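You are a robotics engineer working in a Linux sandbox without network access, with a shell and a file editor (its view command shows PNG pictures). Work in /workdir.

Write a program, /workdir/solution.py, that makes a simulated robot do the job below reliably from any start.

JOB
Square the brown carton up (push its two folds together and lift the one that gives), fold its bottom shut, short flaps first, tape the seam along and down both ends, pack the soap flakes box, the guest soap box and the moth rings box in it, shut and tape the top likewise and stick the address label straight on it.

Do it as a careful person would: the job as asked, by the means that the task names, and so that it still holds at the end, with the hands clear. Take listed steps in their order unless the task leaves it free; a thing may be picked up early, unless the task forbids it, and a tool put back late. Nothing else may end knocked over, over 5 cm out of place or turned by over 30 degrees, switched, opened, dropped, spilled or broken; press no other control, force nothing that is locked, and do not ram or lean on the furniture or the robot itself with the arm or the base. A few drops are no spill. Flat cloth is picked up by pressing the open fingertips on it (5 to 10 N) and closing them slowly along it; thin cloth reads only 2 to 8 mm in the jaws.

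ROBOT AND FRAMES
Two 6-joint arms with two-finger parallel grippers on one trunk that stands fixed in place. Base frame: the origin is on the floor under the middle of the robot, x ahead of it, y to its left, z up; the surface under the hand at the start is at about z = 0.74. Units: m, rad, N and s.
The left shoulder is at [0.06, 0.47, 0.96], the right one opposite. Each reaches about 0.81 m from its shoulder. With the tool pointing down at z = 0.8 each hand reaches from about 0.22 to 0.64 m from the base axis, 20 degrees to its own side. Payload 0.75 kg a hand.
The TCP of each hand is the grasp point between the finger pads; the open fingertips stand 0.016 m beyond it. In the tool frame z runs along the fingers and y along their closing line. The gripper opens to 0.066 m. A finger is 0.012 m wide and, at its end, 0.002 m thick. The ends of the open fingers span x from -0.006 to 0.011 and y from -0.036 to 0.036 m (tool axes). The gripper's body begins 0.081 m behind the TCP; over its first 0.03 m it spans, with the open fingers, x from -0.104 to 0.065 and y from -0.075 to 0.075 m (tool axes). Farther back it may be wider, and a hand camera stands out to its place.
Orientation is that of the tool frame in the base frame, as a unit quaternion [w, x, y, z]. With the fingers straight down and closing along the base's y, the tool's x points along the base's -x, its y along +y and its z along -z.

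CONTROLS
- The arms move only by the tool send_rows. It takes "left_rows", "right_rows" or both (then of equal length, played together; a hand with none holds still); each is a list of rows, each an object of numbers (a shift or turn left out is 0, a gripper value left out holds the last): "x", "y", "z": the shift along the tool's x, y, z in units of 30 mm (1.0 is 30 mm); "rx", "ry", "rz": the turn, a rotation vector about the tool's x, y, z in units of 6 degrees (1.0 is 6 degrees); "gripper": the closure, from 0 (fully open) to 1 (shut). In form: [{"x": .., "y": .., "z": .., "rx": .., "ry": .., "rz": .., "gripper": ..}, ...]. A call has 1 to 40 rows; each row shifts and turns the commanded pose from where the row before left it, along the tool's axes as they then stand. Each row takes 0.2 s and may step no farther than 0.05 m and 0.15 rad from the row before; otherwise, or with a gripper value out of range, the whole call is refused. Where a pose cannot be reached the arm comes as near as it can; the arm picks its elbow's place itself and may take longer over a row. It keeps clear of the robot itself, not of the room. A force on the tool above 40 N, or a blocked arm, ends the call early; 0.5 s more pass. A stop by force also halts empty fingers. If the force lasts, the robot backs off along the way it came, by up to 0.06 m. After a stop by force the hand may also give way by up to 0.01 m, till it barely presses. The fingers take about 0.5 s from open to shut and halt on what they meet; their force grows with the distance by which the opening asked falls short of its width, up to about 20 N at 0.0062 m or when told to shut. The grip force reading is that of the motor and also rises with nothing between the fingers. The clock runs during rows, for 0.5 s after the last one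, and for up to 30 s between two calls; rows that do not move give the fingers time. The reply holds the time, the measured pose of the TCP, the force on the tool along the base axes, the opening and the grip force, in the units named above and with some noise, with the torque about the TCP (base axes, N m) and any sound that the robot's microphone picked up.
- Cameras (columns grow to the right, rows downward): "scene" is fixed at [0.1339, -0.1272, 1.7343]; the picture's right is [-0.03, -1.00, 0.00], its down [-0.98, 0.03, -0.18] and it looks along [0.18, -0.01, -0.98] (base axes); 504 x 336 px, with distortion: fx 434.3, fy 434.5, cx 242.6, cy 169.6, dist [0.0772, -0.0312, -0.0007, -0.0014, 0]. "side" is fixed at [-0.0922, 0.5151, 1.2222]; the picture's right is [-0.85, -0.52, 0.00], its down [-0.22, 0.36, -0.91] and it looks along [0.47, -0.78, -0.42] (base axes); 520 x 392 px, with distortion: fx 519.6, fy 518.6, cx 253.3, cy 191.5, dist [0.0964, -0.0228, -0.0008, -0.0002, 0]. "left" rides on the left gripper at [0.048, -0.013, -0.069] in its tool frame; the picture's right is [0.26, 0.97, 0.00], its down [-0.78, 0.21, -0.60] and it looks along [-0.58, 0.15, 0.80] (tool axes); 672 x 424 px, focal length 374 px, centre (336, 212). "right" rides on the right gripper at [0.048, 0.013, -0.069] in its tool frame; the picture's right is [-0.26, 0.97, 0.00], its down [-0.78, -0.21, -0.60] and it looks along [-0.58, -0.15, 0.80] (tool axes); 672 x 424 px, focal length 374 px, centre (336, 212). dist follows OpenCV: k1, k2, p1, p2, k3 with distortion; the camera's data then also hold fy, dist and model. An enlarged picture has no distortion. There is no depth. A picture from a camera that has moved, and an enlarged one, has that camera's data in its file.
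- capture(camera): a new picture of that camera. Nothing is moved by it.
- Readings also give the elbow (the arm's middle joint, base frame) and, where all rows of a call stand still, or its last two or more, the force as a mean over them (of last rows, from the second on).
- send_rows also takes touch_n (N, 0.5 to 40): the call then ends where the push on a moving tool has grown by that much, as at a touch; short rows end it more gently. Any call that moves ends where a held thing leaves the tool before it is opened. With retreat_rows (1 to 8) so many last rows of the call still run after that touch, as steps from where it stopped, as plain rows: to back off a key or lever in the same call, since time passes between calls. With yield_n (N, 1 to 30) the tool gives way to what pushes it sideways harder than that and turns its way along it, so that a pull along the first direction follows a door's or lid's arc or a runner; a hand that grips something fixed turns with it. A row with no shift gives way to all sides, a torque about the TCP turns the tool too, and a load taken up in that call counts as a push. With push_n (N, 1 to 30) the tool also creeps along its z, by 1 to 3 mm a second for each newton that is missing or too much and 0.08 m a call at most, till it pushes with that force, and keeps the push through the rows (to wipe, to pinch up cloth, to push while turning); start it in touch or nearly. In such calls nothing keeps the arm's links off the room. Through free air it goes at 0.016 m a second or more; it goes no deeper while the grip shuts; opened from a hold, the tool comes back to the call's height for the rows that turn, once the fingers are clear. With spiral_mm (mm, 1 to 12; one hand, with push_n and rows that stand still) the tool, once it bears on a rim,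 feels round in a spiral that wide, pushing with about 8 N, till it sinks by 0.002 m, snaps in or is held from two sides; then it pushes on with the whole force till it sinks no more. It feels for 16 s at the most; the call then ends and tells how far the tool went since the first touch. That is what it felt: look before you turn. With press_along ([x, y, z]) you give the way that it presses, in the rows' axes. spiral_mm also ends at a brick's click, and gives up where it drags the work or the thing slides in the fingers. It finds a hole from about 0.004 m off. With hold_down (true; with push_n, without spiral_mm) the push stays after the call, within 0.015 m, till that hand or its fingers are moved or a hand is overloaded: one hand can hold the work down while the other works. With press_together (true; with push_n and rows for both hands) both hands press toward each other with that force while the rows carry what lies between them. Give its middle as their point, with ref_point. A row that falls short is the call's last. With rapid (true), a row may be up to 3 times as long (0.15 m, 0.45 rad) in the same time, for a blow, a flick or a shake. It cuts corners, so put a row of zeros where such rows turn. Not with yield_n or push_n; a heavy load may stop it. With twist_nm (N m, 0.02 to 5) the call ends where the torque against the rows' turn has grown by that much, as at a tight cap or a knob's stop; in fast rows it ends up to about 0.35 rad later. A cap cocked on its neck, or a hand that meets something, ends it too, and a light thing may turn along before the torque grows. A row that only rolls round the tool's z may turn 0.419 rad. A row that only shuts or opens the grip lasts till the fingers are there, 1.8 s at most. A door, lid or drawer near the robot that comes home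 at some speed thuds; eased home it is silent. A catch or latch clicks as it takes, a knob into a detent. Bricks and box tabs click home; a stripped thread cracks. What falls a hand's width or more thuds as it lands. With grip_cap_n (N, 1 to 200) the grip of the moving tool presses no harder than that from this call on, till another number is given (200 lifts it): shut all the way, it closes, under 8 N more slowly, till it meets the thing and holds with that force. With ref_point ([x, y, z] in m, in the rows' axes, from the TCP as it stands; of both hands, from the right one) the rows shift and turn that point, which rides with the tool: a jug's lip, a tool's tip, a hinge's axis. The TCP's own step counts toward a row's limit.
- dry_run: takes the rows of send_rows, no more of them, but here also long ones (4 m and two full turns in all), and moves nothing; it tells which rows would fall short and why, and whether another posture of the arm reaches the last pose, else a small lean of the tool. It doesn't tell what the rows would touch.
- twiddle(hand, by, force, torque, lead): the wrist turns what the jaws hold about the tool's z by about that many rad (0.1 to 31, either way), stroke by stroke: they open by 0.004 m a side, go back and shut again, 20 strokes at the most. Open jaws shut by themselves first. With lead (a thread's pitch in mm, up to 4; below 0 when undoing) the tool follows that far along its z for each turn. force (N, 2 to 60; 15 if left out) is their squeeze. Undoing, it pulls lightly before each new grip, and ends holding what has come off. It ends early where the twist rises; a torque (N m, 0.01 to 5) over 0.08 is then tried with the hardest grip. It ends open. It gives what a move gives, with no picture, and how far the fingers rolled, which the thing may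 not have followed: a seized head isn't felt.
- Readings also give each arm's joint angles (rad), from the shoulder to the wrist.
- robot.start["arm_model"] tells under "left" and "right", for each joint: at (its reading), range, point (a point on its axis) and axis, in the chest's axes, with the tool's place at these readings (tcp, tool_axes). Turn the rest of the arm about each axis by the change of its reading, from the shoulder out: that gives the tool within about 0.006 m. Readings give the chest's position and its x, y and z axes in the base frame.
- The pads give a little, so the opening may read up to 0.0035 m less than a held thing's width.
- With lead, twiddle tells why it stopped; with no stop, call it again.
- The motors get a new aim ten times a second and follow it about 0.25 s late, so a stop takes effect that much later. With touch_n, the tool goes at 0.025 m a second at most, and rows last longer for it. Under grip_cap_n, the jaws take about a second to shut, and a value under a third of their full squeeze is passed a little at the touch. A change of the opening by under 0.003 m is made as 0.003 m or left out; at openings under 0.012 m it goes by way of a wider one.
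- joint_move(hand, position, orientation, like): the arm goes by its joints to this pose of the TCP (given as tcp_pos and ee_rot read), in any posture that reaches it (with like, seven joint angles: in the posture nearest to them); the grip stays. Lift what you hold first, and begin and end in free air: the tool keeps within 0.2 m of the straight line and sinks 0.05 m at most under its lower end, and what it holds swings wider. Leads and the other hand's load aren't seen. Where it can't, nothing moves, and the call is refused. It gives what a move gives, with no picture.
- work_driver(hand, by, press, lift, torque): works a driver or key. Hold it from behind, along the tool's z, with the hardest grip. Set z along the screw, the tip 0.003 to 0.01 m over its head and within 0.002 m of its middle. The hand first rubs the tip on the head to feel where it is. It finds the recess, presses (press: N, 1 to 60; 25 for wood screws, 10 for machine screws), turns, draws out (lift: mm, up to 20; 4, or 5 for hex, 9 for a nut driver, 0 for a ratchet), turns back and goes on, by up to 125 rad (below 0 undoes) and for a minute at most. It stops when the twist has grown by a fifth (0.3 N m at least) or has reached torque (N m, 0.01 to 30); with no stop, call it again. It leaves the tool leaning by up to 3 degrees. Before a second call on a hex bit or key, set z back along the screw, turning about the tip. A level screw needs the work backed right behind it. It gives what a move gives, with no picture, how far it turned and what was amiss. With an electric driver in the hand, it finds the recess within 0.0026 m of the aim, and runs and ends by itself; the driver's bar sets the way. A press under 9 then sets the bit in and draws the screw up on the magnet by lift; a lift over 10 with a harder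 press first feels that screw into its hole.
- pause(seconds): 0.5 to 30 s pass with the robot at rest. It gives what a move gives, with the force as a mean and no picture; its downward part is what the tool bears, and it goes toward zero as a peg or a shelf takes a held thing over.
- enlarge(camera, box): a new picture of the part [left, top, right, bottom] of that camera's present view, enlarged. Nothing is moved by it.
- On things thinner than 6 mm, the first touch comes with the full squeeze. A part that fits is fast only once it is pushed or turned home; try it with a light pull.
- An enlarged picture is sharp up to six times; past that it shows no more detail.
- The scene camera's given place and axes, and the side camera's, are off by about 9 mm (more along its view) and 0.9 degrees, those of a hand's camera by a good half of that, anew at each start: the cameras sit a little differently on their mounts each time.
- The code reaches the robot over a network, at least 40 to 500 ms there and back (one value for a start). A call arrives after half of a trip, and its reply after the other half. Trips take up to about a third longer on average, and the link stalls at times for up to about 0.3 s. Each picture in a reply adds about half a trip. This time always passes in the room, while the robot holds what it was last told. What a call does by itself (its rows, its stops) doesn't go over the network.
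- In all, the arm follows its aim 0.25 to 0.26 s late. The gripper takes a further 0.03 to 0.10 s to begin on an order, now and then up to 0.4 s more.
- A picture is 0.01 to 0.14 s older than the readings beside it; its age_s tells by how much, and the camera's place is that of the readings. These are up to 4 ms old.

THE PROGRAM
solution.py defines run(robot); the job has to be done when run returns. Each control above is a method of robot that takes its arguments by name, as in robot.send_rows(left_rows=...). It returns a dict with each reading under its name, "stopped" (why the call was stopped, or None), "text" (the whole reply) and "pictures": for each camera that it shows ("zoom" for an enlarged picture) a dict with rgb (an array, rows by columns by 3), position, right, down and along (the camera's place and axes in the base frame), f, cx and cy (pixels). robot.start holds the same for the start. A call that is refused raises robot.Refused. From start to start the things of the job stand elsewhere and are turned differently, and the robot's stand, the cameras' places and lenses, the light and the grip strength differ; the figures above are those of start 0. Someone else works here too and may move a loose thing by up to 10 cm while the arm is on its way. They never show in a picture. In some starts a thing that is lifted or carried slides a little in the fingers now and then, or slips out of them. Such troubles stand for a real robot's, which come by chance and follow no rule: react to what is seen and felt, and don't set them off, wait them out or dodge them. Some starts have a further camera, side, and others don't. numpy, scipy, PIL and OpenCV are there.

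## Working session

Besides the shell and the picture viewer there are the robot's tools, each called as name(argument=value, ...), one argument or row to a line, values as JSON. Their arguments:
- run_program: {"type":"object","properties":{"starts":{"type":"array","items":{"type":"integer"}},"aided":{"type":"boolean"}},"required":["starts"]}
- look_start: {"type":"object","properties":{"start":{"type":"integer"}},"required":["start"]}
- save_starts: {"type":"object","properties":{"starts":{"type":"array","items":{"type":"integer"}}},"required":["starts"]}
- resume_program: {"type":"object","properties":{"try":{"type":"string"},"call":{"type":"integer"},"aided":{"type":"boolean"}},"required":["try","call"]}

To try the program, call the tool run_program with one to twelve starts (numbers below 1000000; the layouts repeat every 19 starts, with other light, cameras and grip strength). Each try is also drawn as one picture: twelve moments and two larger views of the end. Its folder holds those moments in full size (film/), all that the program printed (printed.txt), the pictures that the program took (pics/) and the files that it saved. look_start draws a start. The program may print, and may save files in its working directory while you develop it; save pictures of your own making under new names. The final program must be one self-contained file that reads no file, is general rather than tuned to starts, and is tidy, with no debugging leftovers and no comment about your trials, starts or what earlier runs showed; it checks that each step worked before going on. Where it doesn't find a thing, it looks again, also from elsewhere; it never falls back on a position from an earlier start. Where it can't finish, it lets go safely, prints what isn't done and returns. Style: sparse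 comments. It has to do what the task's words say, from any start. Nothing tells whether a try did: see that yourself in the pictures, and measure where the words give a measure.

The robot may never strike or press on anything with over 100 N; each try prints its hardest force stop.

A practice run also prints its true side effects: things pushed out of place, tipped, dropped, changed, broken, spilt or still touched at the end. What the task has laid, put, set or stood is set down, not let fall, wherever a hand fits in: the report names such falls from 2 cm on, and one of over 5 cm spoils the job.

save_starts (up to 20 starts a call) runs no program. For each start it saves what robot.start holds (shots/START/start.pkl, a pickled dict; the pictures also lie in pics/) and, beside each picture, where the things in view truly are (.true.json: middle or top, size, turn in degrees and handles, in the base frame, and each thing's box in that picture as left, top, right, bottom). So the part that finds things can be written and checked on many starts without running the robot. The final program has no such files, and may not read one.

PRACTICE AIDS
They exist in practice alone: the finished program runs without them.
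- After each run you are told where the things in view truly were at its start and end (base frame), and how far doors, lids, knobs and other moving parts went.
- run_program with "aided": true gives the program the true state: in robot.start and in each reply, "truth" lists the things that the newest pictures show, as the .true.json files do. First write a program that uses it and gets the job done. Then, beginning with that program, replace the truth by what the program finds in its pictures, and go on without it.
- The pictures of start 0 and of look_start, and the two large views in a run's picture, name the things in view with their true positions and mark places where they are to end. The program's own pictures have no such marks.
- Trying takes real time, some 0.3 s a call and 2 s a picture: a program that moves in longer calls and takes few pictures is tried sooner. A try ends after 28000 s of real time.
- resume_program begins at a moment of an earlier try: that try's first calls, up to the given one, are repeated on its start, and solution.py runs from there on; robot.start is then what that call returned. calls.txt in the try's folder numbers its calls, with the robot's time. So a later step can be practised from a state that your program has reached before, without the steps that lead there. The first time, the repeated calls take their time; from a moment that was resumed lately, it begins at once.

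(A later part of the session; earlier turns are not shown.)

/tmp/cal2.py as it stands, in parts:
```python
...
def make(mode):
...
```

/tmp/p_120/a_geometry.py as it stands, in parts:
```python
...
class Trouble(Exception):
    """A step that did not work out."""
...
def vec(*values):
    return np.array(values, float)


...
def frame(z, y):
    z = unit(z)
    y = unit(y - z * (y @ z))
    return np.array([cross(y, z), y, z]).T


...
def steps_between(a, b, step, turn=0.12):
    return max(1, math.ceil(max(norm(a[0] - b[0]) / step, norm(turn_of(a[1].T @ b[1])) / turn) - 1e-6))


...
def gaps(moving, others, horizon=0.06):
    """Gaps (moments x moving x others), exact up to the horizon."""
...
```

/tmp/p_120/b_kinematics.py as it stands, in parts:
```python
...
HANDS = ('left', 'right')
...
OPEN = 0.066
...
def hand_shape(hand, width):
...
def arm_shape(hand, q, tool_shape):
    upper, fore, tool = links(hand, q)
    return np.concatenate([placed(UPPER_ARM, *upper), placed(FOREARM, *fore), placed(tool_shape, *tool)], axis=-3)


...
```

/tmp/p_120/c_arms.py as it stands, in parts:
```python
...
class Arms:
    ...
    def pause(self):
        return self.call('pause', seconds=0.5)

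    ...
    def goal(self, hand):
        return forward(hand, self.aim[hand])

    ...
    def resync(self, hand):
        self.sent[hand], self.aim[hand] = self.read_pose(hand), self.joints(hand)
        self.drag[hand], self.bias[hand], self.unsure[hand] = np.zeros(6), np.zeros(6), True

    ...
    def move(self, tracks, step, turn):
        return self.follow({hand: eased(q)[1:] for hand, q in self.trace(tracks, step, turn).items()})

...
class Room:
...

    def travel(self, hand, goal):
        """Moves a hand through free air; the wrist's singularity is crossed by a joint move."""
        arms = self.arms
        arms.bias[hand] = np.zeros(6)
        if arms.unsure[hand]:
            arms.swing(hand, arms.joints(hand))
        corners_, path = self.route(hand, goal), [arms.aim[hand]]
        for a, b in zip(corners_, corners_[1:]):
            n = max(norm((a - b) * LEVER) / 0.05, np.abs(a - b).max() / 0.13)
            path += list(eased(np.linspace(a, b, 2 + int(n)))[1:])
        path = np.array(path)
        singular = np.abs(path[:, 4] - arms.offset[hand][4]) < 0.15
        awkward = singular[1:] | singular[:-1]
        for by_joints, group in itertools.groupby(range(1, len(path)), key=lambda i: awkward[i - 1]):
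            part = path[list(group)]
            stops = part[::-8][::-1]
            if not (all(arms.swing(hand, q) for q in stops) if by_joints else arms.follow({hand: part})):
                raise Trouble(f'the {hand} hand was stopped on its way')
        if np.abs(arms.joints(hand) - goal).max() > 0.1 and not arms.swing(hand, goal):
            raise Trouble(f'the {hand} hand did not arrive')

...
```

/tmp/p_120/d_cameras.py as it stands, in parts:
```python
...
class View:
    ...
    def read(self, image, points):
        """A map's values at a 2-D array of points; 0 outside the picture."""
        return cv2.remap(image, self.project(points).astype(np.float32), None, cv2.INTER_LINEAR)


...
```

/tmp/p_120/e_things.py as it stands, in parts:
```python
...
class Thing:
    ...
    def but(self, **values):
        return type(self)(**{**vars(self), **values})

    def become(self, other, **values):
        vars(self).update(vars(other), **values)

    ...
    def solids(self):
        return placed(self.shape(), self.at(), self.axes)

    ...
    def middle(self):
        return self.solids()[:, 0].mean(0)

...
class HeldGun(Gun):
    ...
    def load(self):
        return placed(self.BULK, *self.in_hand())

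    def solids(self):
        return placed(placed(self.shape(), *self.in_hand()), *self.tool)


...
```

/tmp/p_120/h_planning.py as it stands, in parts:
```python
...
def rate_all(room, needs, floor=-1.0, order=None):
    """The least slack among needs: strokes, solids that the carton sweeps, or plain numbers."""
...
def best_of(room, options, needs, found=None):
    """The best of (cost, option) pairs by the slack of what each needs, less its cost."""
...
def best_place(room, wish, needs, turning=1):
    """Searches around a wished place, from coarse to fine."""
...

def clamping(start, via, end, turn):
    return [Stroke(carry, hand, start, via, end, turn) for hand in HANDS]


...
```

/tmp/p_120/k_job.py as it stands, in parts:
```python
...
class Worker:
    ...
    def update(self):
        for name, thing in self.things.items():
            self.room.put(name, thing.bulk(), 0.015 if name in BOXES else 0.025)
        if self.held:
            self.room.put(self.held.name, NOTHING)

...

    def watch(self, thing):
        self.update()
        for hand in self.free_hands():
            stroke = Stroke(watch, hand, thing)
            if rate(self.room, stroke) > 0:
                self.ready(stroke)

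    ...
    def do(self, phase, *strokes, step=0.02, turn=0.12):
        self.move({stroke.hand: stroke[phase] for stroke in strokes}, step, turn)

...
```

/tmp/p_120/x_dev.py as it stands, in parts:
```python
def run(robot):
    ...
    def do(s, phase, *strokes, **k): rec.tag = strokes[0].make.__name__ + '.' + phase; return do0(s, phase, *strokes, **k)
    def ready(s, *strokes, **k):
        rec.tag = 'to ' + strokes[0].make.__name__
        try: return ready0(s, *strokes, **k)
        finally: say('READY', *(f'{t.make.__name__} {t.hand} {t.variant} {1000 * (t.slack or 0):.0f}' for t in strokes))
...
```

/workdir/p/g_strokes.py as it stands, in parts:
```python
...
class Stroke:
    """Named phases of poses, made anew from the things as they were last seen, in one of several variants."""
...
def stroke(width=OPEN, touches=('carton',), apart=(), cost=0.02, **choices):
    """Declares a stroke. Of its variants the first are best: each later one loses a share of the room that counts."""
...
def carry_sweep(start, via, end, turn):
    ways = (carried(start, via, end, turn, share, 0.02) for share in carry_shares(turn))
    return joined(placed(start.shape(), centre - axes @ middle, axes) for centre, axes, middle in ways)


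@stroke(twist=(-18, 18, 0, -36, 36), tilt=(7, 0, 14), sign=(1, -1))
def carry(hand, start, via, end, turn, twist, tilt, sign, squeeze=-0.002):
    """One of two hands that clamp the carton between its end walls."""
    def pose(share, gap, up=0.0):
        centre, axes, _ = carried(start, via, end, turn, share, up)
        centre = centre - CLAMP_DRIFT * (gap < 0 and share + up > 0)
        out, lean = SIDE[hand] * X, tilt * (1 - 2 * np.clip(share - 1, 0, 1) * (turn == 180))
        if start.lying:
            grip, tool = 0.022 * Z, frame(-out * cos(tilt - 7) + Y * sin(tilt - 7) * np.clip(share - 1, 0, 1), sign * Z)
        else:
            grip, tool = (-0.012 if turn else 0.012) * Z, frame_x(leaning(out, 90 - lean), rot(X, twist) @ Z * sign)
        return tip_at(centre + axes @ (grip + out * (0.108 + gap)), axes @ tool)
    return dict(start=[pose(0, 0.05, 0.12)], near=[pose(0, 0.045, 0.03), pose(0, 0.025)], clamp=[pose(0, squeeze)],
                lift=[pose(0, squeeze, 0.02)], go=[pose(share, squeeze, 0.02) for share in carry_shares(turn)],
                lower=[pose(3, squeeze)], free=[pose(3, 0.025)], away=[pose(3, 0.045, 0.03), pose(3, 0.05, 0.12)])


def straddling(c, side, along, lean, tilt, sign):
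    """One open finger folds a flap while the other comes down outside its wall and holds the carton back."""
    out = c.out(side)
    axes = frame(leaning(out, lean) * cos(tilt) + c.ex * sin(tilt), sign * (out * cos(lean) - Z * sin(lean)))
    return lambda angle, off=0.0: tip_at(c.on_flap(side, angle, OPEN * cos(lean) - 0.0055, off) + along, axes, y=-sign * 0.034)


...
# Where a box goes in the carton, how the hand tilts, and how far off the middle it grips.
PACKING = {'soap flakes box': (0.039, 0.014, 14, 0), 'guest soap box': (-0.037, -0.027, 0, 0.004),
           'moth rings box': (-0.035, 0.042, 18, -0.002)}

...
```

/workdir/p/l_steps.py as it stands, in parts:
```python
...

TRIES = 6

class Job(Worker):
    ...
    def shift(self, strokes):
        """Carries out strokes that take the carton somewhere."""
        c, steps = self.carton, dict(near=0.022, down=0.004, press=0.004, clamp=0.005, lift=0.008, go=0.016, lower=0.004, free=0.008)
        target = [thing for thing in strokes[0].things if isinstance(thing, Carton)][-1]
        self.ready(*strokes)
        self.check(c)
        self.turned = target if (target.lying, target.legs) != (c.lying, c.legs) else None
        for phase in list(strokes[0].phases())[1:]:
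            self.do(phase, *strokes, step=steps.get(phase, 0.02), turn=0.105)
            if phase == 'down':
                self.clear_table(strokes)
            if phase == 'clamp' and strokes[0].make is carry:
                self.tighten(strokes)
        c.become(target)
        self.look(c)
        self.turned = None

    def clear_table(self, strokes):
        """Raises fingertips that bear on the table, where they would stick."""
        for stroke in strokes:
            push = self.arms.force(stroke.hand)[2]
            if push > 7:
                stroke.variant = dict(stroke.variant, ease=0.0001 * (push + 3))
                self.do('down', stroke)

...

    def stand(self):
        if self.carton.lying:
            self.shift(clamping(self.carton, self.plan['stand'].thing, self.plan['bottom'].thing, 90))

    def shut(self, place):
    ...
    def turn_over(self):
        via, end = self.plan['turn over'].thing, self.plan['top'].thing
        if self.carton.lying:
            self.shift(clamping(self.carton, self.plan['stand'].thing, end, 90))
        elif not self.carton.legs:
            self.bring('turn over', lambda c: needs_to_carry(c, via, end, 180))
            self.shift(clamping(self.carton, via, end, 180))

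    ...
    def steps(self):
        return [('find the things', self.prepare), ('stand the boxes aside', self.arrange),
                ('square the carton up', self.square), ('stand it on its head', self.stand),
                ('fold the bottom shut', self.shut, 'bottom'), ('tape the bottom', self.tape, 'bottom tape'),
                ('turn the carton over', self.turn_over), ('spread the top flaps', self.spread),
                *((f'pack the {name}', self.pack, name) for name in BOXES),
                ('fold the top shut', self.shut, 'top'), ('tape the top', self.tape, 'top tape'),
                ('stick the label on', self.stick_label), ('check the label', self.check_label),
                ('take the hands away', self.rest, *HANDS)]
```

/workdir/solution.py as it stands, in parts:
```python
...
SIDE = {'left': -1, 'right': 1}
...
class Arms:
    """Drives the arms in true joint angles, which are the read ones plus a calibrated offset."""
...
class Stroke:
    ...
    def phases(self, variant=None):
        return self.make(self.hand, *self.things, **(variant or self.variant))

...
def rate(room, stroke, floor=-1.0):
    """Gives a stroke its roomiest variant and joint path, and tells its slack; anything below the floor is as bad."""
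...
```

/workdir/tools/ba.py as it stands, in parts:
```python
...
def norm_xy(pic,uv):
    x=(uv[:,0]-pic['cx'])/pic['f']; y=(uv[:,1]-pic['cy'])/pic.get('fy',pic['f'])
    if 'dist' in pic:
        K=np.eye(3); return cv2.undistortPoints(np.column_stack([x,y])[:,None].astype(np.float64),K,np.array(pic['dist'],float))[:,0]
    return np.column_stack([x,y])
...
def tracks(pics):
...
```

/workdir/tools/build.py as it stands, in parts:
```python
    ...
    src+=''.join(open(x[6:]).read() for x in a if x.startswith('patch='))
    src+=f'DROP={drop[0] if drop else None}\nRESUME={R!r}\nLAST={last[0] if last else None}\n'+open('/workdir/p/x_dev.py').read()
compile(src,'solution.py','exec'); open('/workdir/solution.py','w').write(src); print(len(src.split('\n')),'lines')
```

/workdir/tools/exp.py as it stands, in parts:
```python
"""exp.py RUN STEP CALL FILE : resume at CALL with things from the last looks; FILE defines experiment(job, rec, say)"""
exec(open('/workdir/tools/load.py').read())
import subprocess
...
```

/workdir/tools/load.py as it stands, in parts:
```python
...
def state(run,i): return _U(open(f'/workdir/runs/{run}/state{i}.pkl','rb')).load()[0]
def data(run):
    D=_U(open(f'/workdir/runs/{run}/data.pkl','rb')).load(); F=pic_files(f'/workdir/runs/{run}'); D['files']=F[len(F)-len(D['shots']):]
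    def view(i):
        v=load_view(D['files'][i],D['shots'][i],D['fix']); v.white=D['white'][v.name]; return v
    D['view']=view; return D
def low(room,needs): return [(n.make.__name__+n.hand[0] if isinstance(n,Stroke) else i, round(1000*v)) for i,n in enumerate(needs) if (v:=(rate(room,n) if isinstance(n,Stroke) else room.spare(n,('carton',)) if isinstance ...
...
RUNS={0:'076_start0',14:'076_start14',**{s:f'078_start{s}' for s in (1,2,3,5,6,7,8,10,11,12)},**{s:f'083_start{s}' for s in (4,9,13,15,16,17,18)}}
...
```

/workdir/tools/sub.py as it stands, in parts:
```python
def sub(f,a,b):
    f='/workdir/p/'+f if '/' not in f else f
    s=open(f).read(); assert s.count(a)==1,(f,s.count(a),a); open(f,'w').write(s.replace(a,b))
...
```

```bash
cd /workdir; cat > /tmp/t2.py <<'E'
exec(open('/workdir/tools/load.py').read())
import inspect
src=open('/workdir/p/g_strokes.py').read(); a=src.index("@stroke(twist=(-18"); b=src.index("def straddling")
s=src[a:b].replace("turn, twist, tilt","turn, ahead, twist, tilt").replace("grip, tool = 0.022 * Z,","grip, tool = 0.022 * Z + ahead * Y,")
exec(s)
def clamping(start, via, end, turn, ahead=0.0): return [Stroke(carry, hand, start, via, end, turn, ahead) for hand in HANDS]
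for run,mod in (('125_start155',dict(x=0.374,y=-0.010,yaw=-87.5)),('116_start138',{}),('101_start93',{})):
    job=state(run,3); c=job.carton; c.become(c,**mod); room=job.room
    if mod:
        for n,x,y,yaw in (('soap flakes box',.425,.396,1),('guest soap box',.254,.395,90),('moth rings box',.353,.469,-135)): job.things[n].become(job.things[n],x=x,y=y,yaw=yaw)
    job.update(); via,end=job.plan['stand'].thing,job.plan['bottom'].thing
    print(run,c.x,c.y,c.yaw,'via',via.x,via.y,via.yaw,'end',end.x,end.y,end.yaw)
    for ahead in (0,-0.015,-0.03,0.015):
        N=[carry_sweep(c,via,end,90),*clamping(c,via,end,90,ahead)]; print(ahead,'%.1f'%(1e3*rate_all(room,N)),low(room,N),N[1].variant)
    t=time.time(); w=best_place(room,via,lambda via:[carry_sweep(c,via,end,90),*clamping(c,via,end,90)]); print('replanned',w.slack,w.thing.x,w.thing.y,w.thing.yaw,time.time()-t)
E
OMP_NUM_THREADS=1 python /tmp/t2.py 2>&1 | tail -40
```

```text
125_start155 0.374 -0.01 -87.5 via 0.3405 -0.02500000000000003 -90.0 end 0.335 -0.020000000000000014 -90.0
0 -6.8 [('carryl', -7)] {'twist': -18, 'tilt': 7, 'sign': -1}
-0.015 -5.5 [('carryl', -5)] {'twist': -18, 'tilt': 7, 'sign': 1}
-0.03 6.6 [('carryl', 7)] {'twist': -18, 'tilt': 7, 'sign': 1}
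0.015 -11.4 [('carryl', -11), ('carryr', 8)] {'twist': -18, 'tilt': 7, 'sign': 1}
replanned -0.0068135234807480405 0.3405 -0.025000000000000043 -90.0 28.031673192977905
116_start138 0.35785485268038986 -0.001967647553153958 -95.47962406249142 via 0.3355 -0.02500000000000003 -90.0 end 0.335 -0.020000000000000014 -90.0
0 -11.6 [(0, -12), ('carryl', -4)] {'twist': -18, 'tilt': 7, 'sign': -1}
-0.015 -11.6 [(0, -12), ('carryl', -2)] {'twist': -18, 'tilt': 7, 'sign': 1}
-0.03 -11.6 [(0, -12)] {'twist': -18, 'tilt': 7, 'sign': 1}
0.015 -11.6 [(0, -12), ('carryl', -6)] {'twist': -18, 'tilt': 7, 'sign': 1}
replanned -0.011629485592377163 0.3355 -0.025000000000000043 -90.0 0.36476945877075195
101_start93 0.3287848947107448 -0.013436063973253554 -90.50394252694954 via 0.3395 -0.04400000000000002 -90.0 end 0.335 -0.020000000000000014 -90.0
0 -0.8 [(0, -1)] {'twist': -18, 'tilt': 7, 'sign': 1}
-0.015 -0.8 [(0, -1)] {'twist': -18, 'tilt': 7, 'sign': 1}
-0.03 -0.8 [(0, -1), ('carryl', 5)] {'twist': -18, 'tilt': 14, 'sign': -1}
0.015 -4.6 [(0, -1), ('carryl', -5)] {'twist': -18, 'tilt': 7, 'sign': 1}
replanned -0.0008075560921471589 0.3395 -0.04400000000000003 -90.0 0.2863891124725342
```

```bash
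cd /workdir; cat tools/sub.py; grep -n "def steps_between" -A4 p/a_geometry.py; python - <<'E'
exec(open('/workdir/tools/sub.py').read())
sub('g_strokes.py','''def carry(hand, start, via, end, turn, twist, tilt, sign, squeeze=-0.002):
    """One of two hands that clamp the carton between its end walls."""''','''def carry(hand, start, via, end, turn, nearer, twist, tilt, sign, squeeze=-0.002):
    """One of two hands that clamp the carton between its end walls; a lying one may be taken nearer to the robot."""''')
sub('g_strokes.py','grip, tool = 0.022 * Z, frame(','grip, tool = vec(0, -nearer, 0.022), frame(')
sub('h_planning.py','''def clamping(start, via, end, turn):
    return [Stroke(carry, hand, start, via, end, turn) for hand in HANDS]''','''def clamping(start, via, end, turn, nearer=0.0):
    return [Stroke(carry, hand, start, via, end, turn, nearer) for hand in HANDS]''')
sub('l_steps.py','TRIES = 6','TRIES = 10')
sub('l_steps.py','''    def stand(self):
        if self.carton.lying:
            self.shift(clamping(self.carton, self.plan['stand'].thing, self.plan['bottom'].thing, 90))
''','''    def stand(self, place):
        c, via, end = self.carton, self.plan['stand'].thing, self.plan[place].thing
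        if c.lying:
            self.update()
            self.shift(best_of(self.room, [(0, 0), (0.002, 0.028)], lambda nearer: clamping(c, via, end, 90, nearer)).needs)
''')
sub('l_steps.py',"self.shift(clamping(self.carton, self.plan['stand'].thing, end, 90))","self.stand('top')")
sub('l_steps.py',"('stand it on its head', self.stand),","('stand it on its head', self.stand, 'bottom'),")
sub('l_steps.py','''            self.do(phase, *strokes, step=steps.get(phase, 0.02), turn=0.105)
            if phase == 'down':
''','''            if not self.arms.move({stroke.hand: stroke[phase] for stroke in strokes}, steps.get(phase, 0.02), 0.105):
                if phase == 'go' and strokes[0].make is carry:
                    self.put_back(strokes)
                raise Trouble('a hand was stopped at the carton')
            if phase == 'down':
''')
sub('l_steps.py','''    def clear_table(self, strokes):''','''    def put_back(self, strokes):
        """Takes the clamped carton back the way it came, and sets it down."""
        here = self.arms.goal(strokes[0].hand)
        done = max(1, np.argmin([steps_between(here, pose, 0.002, 0.02) for pose in strokes[0]['go']]))
        self.move({stroke.hand: stroke['go'][:done][::-1] for stroke in strokes}, 0.016, 0.105)
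        self.do('clamp', *strokes, step=0.004)
        self.move({stroke.hand: stroke['near'][::-1] + stroke['start'] for stroke in strokes}, 0.01)

    def clear_table(self, strokes):''')
sub('c_arms.py','''    def travel(self, hand, goal):
        """Moves a hand through free air; the wrist's singularity is crossed by a joint move."""''','''    def travel(self, hand, goal, again=True):
        """Moves a hand through free air. The wrist's singularity is crossed by a joint move, which an empty hand tries twice."""''')
sub('c_arms.py','''                raise Trouble(f'the {hand} hand was stopped on its way')
''','''                if by_joints and again and not len(arms.load[hand]):
                    return self.travel(hand, goal, again=False)
                raise Trouble(f'the {hand} hand was stopped on its way')
''')
E
grep -n "Stroke(carry\|clamping(" p/*.py | cut -c1-140
cat > /tmp/pc.py <<'E'

_stand = Job.stand
def stand(self, place):
    if self.tries == 0:
        for h in HANDS: self.arms.resync(h)
        self.arms.pause()
        for h in HANDS: self.arms.resync(h)
        c = self.carton; c.become(c, x=0.374, y=-0.010, yaw=-87.5)
        for n, x, y, yaw in (('soap flakes box', .425, .396, 1), ('guest soap box', .254, .395, 90), ('moth rings box', .353, .469, -135)):
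            self.things[n].become(self.things[n], x=x, y=y, yaw=yaw); self.noted[n] = self.things[n].but()
        S = clamping(c, self.plan['stand'].thing, self.plan['bottom'].thing, 90)
        for s in S: s.variant = dict(twist=-18, tilt=7, sign=-1, squeeze=-0.0085)
        self.turned = self.plan['bottom'].thing
        self.put_back(S); raise Trouble('test')
    _stand(self, place)
Job.stand = stand
for ch in [c for c in ()]: pass
E
python tools/build.py dev 5 patch=/tmp/pc.py 125_start155:3
```

```text
def sub(f,a,b):
    f='/workdir/p/'+f if '/' not in f else f
    s=open(f).read(); assert s.count(a)==1,(f,s.count(a),a); open(f,'w').write(s.replace(a,b))
def between(f,a,z,b):
    """replaces from a up to (not including) z; z=None: to the end"""
    f='/workdir/p/'+f if '/' not in f else f
    s=open(f).read(); assert s.count(a)==1,(f,s.count(a),a); i=s.index(a); j=len(s) if z is None else s.index(z,i+1); open(f,'w').write(s[:i]+b+s[j:])
90:def steps_between(a, b, step, turn=0.12):
91-    return max(1, math.ceil(max(norm(a[0] - b[0]) / step, norm(turn_of(a[1].T @ b[1])) / turn) - 1e-6))
92-
93-
94-def fill(paths, step, turn=0.12):
p/h_planning.py:98:def clamping(start, via, end, turn, nearer=0.0):
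p/h_planning.py:99:    return [Stroke(carry, hand, start, via, end, turn, nearer) for hand in HANDS]
p/h_planning.py:103:    return [carry_sweep(start, via, end, turn), *clamping(start, via, end, turn)]
p/h_planning.py:151:                   lambda c: needs_to_square(room, c) + clamping(c.but(wall=85), shut, shut, 90)).but(wall=85, left=45)
p/l_steps.py:228:            self.shift(best_of(self.room, [(0, 0), (0.002, 0.028)], lambda nearer: clamping(c, via, end, 90, nearer)).needs
p/l_steps.py:448:            self.shift(clamping(self.carton, via, end, 180))
try 125_start155 call 334 STEP 3 stand it on its head clock 660 real 729 MB 388
2845 lines
```

resume_program(
  try="123_start155",
  call=227,
  aided=true,
)

```text
start 155: the program ran to its end; ended at 861 s after 156 calls; force stops 1, the hardest at 40 N; side effects: none; picture: runs/131_start155/film.png
truly, at the start (base frame, m): brown carton middle [0.313, -0.057, 0.742], turned -81.0 degrees; soap flakes box middle [0.317, 0.153, 0.77], turned -96.0 degrees; brown carton inside top [0.272, -0.063, 0.818], turned -81.0 degrees; guest soap box middle [0.281, 0.281, 0.76], turned 80.0 degrees; moth rings box middle [0.222, 0.181, 0.771], turned -79.0 degrees; address label middle [0.473, 0.24, 0.815], turned -116.0 degrees; brown carton left wall middle [0.309, -0.027, 0.748], turned to 2.0 degrees (shut 90.0, open 0.0); brown carton left top flap middle [0.39, -0.014, 0.748], turned to 0.0 degrees (shut 90.0, open 0.0); brown carton front top flap middle [0.399, -0.044, 0.742], turned to 0.0 degrees (shut 90.0, open 0.0); brown carton back wall middle [0.336, -0.205, 0.751], turned to 178.0 degrees (shut 90.0, open 0.0); brown carton left bottom flap middle [0.227, -0.04, 0.748], turned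 to 0.0 degrees (shut 90.0, open 0.0); brown carton back top flap middle [0.422, -0.192, 0.751], turned to 0.0 degrees (shut 90.0, open 0.0); brown carton front bottom flap middle [0.228, -0.07, 0.742], turned to 0.0 degrees (shut 90.0, open 0.0); brown carton back bottom flap middle [0.251, -0.218, 0.751], turned to 0.0 degrees (shut 90.0, open 0.0); carton leaflet middle [0.617, -0.089, 0.873], turned -90.0 degrees; label feeder middle [0.496, 0.229, 0.777], turned -116.0 degrees
truly, at the end (base frame, m): brown carton middle [0.25, -0.019, 0.864], turned -94.0 degrees; soap flakes box middle [0.425, 0.396, 0.77], turned 1.0 degrees; brown carton inside top [0.326, -0.024, 0.906], turned -94.0 degrees; guest soap box middle [0.254, 0.395, 0.76], turned 90.0 degrees; moth rings box middle [0.353, 0.469, 0.771], turned -135.0 degrees; address label middle [0.473, 0.24, 0.815], turned -116.0 degrees; brown carton left bottom flap middle [0.331, 0.045, 0.91], turned to 86.8 degrees (shut 90.0, open 0.0); brown carton right bottom flap middle [0.322, -0.093, 0.91], turned to 87.0 degrees (shut 90.0, open 0.0); brown carton left wall middle [0.333, 0.083, 0.864], turned to 90.0 degrees (shut 90.0, open 0.0); brown carton right wall middle [0.319, -0.131, 0.864], turned to 90.0 degrees (shut 90.0, open 0.0); brown carton front bottom flap middle [0.279, -0.021, 0.937], turned to 49.4 degrees (shut 90.0, open 0.0); brown carton back bottom flap middle [0.376, -0.027, 0.939], turned to 44.9 degrees (shut 90.0, open 0.0); brown carton back wall middle [0.403, -0.029, 0.864], turned to 90.0 degrees (shut 90.0, open 0.0); brown carton left top flap middle [0.333, 0.083, 0.782], turned to 0.0 degrees (shut 90.0, open 0.0); brown carton right top flap middle [0.319, -0.131,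 0.782], turned to 0.1 degrees (shut 90.0, open 0.0); label feeder middle [0.496, 0.229, 0.777], turned -116.0 degrees
truly, parts that move: brown carton left wall turns from 90 (shut) to 0 (open) degrees: 2 at the start, 2 to 90.9 on the way, 90 at the end; brown carton left top flap turns from 90 (shut) to 0 (open) degrees: 0 at the start, 0 to 0 on the way, 0 at the end; brown carton front top flap turns from 90 (shut) to 0 (open) degrees: 0 at the start, -0.1 to 2.2 on the way, 1.8 at the end; brown carton back wall turns from 90 (shut) to 0 (open) degrees: 178 at the start, 89.1 to 178 on the way, 90 at the end; brown carton left bottom flap turns from 90 (shut) to 0 (open) degrees: 0 at the start, 0 to 90 on the way, 86.8 at the end; brown carton back top flap turns from 90 (shut) to 0 (open) degrees: 0 at the start, -2.7 to 4.4 on the way, 0.5 at the end; brown carton front bottom flap turns from 90 (shut) to 0 (open) degrees: 0 at the start, -7.4 to 90.3 on the way, 49.4 at the end; brown carton back bottom flap turns from 90 (shut) to 0 (open) degrees: 0 at the start, -6.7 to 87.8 on the way, 44.9 at the end
339 carry.clamp Try 1 of 10: test.
finished | call 490 real 329 MB 124
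```

```bash
cd /workdir; awk '/STEP 4/{exit} {print}' runs/131_start155/log.txt | grep -v " to \|recover " | cut -c1-200
```

```text
335 LIMITS (-1, -1) (-1, -1) (-1, -1)
335 STEP 3 stand it on its head clock 0 real 0 MB 83
337     send_ L[-6, 22, 4] w66.0 R[-6, -20, 4] w66.0
338    carry.clamp send_ L[-4, 19, 6] w65.8 R[-6, -19, 4] w66.0
339    carry.clamp send_ L[4, -2, -5] w66.0 R[6, 2, -4] w66.0
339 NOTE carry.clamp Try 1 of 10: test.
354 READY watch left {'side': 0, 'steep': 48, 'flip': 1} 15
355 READY watch right {'side': 0, 'steep': 48, 'flip': 1} 15
359 SEEK carton 378,2,-86.8 w83 n0 r0 f0 l44  | T [0.376, 0.0, 0.743] -87.0 t1 w82/82 F? R0 B-1 L38
364 READY watch left {'side': 0, 'steep': 48, 'flip': 1} 15
365 READY watch right {'side': 0, 'steep': 48, 'flip': -1} 15
374 READY watch left {'side': 25, 'steep': 48, 'flip': -1} 1
375 READY watch right {'side': 0, 'steep': 48, 'flip': 1} 15
385 READY watch left {'side': 0, 'steep': 48, 'flip': 1} 15
386 READY watch right {'side': 0, 'steep': 60, 'flip': -1} 14
398 LOOK#0 carton 378,2,-86.8 w83 n0 r0 f0 l44 -> 389,12,-84.9 w82 n0 r0 f0 l43 share 0.73 s | T [0.382, 0.01, 0.743] -85.0 t1 w82/82 F-3 R0 B-1 L38
399 READY watch left {'side': 0, 'steep': 48, 'flip': 1} 15
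400 READY watch right {'side': 0, 'steep': 48, 'flip': 1} 15
404 LOOK#1 carton 389,12,-84.9 w82 n0 r0 f0 l43 -> 384,12,-85.1 w83 n0 r0 f0 l44 share 0.80 slr | T [0.382, 0.01, 0.743] -85.0 t1 w82/82 F? R0 B-1 L38
404 RECOVERED cart 386,12,-85.0 w83 n0 r0 f0 l44 T [0.382, 0.01, 0.743] -85.0 t1 w82/82 F? R0 B-1 L38; labe 472,242,-115.5 T [0.496, 0.229, 0.777] -116.0 t0; tape 349,-421,-20.3 T -; soap 423,399,1.0 
408 READY carry left {'twist': -18, 'tilt': 7, 'sign': 1} 2 carry right {'twist': -18, 'tilt': 7, 'sign': 1} 15
412 LOOK#2 carton 386,12,-85.0 w83 n0 r0 f0 l44 -> 388,14,-85.0 w82 n0 r0 f0 l47 share 0.71 slr | T [0.382, 0.01, 0.743] -85.0 t1 w82/82 F? R0 B-1 L38
415    carry.clamp send_ L[-7, 16, 7] w65.7 R[-5, -14, 7] w65.8
416    carry.clamp send_ L[-7, 18, 8] w65.5 R[-4, -18, 7] w65.8
417    carry.clamp send_ L[-9, 22, 8] w65.3 R[-3, -20, 6] w65.7
418    carry.clamp send_ L[-8, 24, 10] w65.3 R[-4, -23, 7] w65.7
419    carry.clamp send_ L[4, 15, -10] w65.7 R[6, -14, -6] w66.0
420    carry.clamp send_ L[3, 14, -4] w66.0 R[4, -19, -2] w66.0
421    carry.clamp send_ L[-6, 21, 4] w66.0 R[-4, -22, 3] w66.0
422    carry.clamp send_ L[4, -3, -6] w66.0 R[4, 3, -6] w66.0
423    carry.clamp send_ L[0, 1, -5] w66.0 R[0, 0, -6] w66.0
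426 LOOK#3 carton 335,-20,-90.0 w84 n0 r0 f0 l44 -> 327,-16,-89.6 w83 n-3 r1 f-2 l38 share 0.84 sr | T [0.251, -0.011, 0.864] -90.0 t90 w82/82 F-3 R0 B-1 L37
```

```bash
cd /workdir; awk '$1>=340 && $1<=398' runs/131_start155/log.txt | cut -c1-110; cat > /tmp/t3.py <<'E'
exec(open('/workdir/tools/load.py').read())
D=data('131_start155'); job=state('131_start155',4)
c=job.carton.but(lying=True,x=.378,y=.002,yaw=-86.8,wall=83,left=44)
for n,tag,k,r,heard in D['trace']:
    if 339<=n<=398 and k!='pause':
        o=[]
        for h in HANDS:
            q=np.delete(r[h+'_joint angles'],2)+D['fix'][h][6:]; o.append('%.0f'%(1e3*gaps(arm_shape(h,q[None],hand_shape(h,OPEN)),c.solids()).min()))
        print(n,k[:4],*o,end=' | ')
E
OMP_NUM_THREADS=1 python /tmp/t3.py | tail
```

```text
340    recover joint R[4, 1, -5] w66.0
341    recover joint L[5, -2, -6] w66.0
342    recover send_ L[5, -1, -4] w66.0
343    recover send_ L[0, -1, -4] w66.0
344    recover send_ R[2, -1, -3] w66.0
345    recover joint R[1, 0, -4] w66.0
346    recover send_ R[1, 0, -4] w66.0
347    recover send_ L[2, 1, 1] w66.0
348    recover send_ R[2, 1, -2] w66.0
354    to watch send_ L[1, 0, 3] w66.0
354 READY watch left {'side': 0, 'steep': 48, 'flip': 1} 15
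355    to watch send_ R[0, -2, 1] w66.0
355 READY watch right {'side': 0, 'steep': 48, 'flip': 1} 15
359 SEEK carton 378,2,-86.8 w83 n0 r0 f0 l44  | T [0.376, 0.0, 0.743] -87.0 t1 w82/82 F? R0 B-1 L38
364    to watch send_ L[-3, 0, 1] w66.0
364 READY watch left {'side': 0, 'steep': 48, 'flip': 1} 15
365    to watch send_ R[-7, -6, 2] w66.0
365 READY watch right {'side': 0, 'steep': 48, 'flip': -1} 15
372    to watch send_ R[6, -1, 4] w66.0
373    to watch send_ L[-2, 12, 1] w66.0
374    to watch send_ L[-2, 8, 1] w66.0
374 READY watch left {'side': 25, 'steep': 48, 'flip': -1} 1
375    to watch send_ R[1, 0, 4] w66.0
375 READY watch right {'side': 0, 'steep': 48, 'flip': 1} 15
384    to watch send_ L[7, 2, 0] w66.0
385    to watch send_ L[7, 4, 0] w66.0
385 READY watch left {'side': 0, 'steep': 48, 'flip': 1} 15
386    to watch send_ R[-6, -13, 0] w66.0
386 READY watch right {'side': 0, 'steep': 60, 'flip': -1} 14
395    to watch send_ L[-6, 0, -7] w66.0
396    to watch send_ R[7, -1, 3] w66.0
398 LOOK#0 carton 378,2,-86.8 w83 n0 r0 f0 l44 -> 389,12,-84.9 w82 n0 r0 f0 l43 share 0.73 s | T [0.382, 0.01,
339 send 60 54 | 340 join 60 53 | 341 join 60 54 | 342 send 60 54 | 343 send 60 54 | 344 send 60 60 | 345 join 60 60 | 346 send 60 60 | 347 send 60 60 | 348 send 60 60 | 354 send 60 60 | 355 send 60 60 | 364 send 60 60 | 365 send 60 37 | 372 send 60 60 | 373 send 18 60 | 374 send 16 60 | 375 send 18 60 | 384 send 60 60 | 385 send 60 60 | 386 send 60 60 | 395 send 60 60 | 396 send 60 60 | 
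```

```bash
cd /workdir; cat runs/{09[0-9],1[01][0-9]}_*/log.txt | grep "READY watch" | awk '{print $4, $NF}' | sort | uniq -c | sort -k2,2 -k3n | awk '{printf "%s %s:%s  ", $2,$3,$1}'; cat > /tmp/t4.py <<'E'
exec(open('/workdir/tools/load.py').read())
print([round(state(r,2).things['label feeder'].y,2) for r in RUNS.values()]); print([round(state(r,2).things['tape gun'].middle()[1],2) for r in RUNS.values()])
print([round(state(r,2).plan['top tape'].thing.y,2) for r in RUNS.values()])
E
OMP_NUM_THREADS=1 python /tmp/t4.py | sed 's/np.float64//g'
```

```text
left 5:2  left 9:2  left 14:21  left 15:503  right 3:1  right 13:1  right 14:20  right 15:528  Traceback (most recent call last):
  File "/tmp/t4.py", line 2, in <module>
    print([round(state(r,2).things['label feeder'].y,2) for r in RUNS.values()]); print([round(state(r,2).things['tape gun'].middle()[1],2) for r in RUNS.values()])
                 ~~~~~^^^^^
  File "<string>", line 43, in state
FileNotFoundError: [Errno 2] No such file or directory: '/workdir/runs/083_start13/state2.pkl'
```

```bash
cd /workdir; python - <<'E'
exec(open('/workdir/tools/sub.py').read())
sub('k_job.py','''            if rate(self.room, stroke) > 0:
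''','''            if SIDE[hand] * thing.middle()[1] < 0.27 and rate(self.room, stroke) > 0.008:
''')
sub('k_job.py','''    def watch(self, thing):
''','''    def watch(self, thing):
        """Aims the cameras of the free hands at a thing, unless that means reaching far across the table."""
''')
sub('x_dev.py',"    def ready(s, *strokes, **k):","""    shift0, move0 = Job.shift, Arms.move
    def move(s, tracks, *a):
        for st in getattr(rec, 'strokes', ())[:1]:
            for ph, poses in st.phases().items():
                if st.hand in tracks and len(poses) == len(tracks[st.hand]) and np.allclose(poses[-1][0], tracks[st.hand][-1][0]): rec.tag = st.make.__name__ + '.' + ph
        return move0(s, tracks, *a)
    def shift(s, strokes):
        rec.strokes = strokes
        try: return shift0(s, strokes)
        finally: rec.strokes = ()
    rec.strokes = (); Job.shift, Arms.move = shift, move
    def ready(s, *strokes, **k):""")
E
python tools/build.py final; OMP_NUM_THREADS=1 python tools/smoke.py 2>&1 | tail -5; cp solution.py keep/final_132.py; cat /tmp/end.py; cat /tmp/bot.py
```

```text
2730 lines
The carton is packed, taped and labelled.
calls 733
import sys,glob,cv2,numpy as np
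from PIL import Image
run=sys.argv[1]; ims=[]
for d in sorted(glob.glob(f'/workdir/runs/{run}_start*')):
    F=sorted(glob.glob(d+'/pics/*.png'),key=lambda f:int(f.split('/')[-1].split('_')[0]))
    for cam in ('left','right'):
        im=np.array(Image.open([f for f in F if cam in f.split('/')[-1]][-1]).convert('RGB')); im=cv2.resize(im,(480,303),interpolation=cv2.INTER_AREA)
        cv2.putText(im,d[-3:]+' '+cam,(5,20),0,0.6,(255,255,0),2); ims.append(im)
Image.fromarray(np.vstack([np.hstack(ims[i:i+4]) for i in range(0,len(ims),4)])).save('/workdir/view/a.png')
import sys,glob,cv2,json,numpy as np
from PIL import Image
run=sys.argv[1]; ims=[]
for d in sorted(glob.glob(f'/workdir/runs/{run}_start*')):
    F=sorted(glob.glob(d+'/pics/*.png'),key=lambda f:int(f.split('/')[-1].split('_')[0])); J=[json.load(open(f[:-3]+'json')) for f in F]; pairs=[]
    for i in range(len(F)-1):
        if F[i].endswith('left.png') and F[i+1].endswith('right.png'):
            a,b=J[i],J[i+1]
            if all(min(abs(j['along'][2]+np.sin(np.radians(s))) for s in (48,60))<0.06 for j in (a,b)) and a['along'][1]<-0.3 and b['along'][1]>0.3:
                pairs.append((i,(a['position'][2]+b['position'][2])/2))
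    top=pairs[-1][1]; tall=[i for i,z in pairs if z>top+0.04]
    print(d[-3:],[(i,round(z,2)) for i,z in pairs])
    for f in F[tall[-1]:tall[-1]+2]:
        im=cv2.resize(np.array(Image.open(f).convert('RGB')),(480,303),interpolation=cv2.INTER_AREA); cv2.putText(im,d[-3:]+' '+f.split('/')[-1],(5,20),0,0.6,(255,255,0),2); ims.append(im)
Image.fromarray(np.vstack([np.hstack(ims[i:i+4]) for i in range(0,len(ims),4)])).save('/workdir/view/a.png')
```

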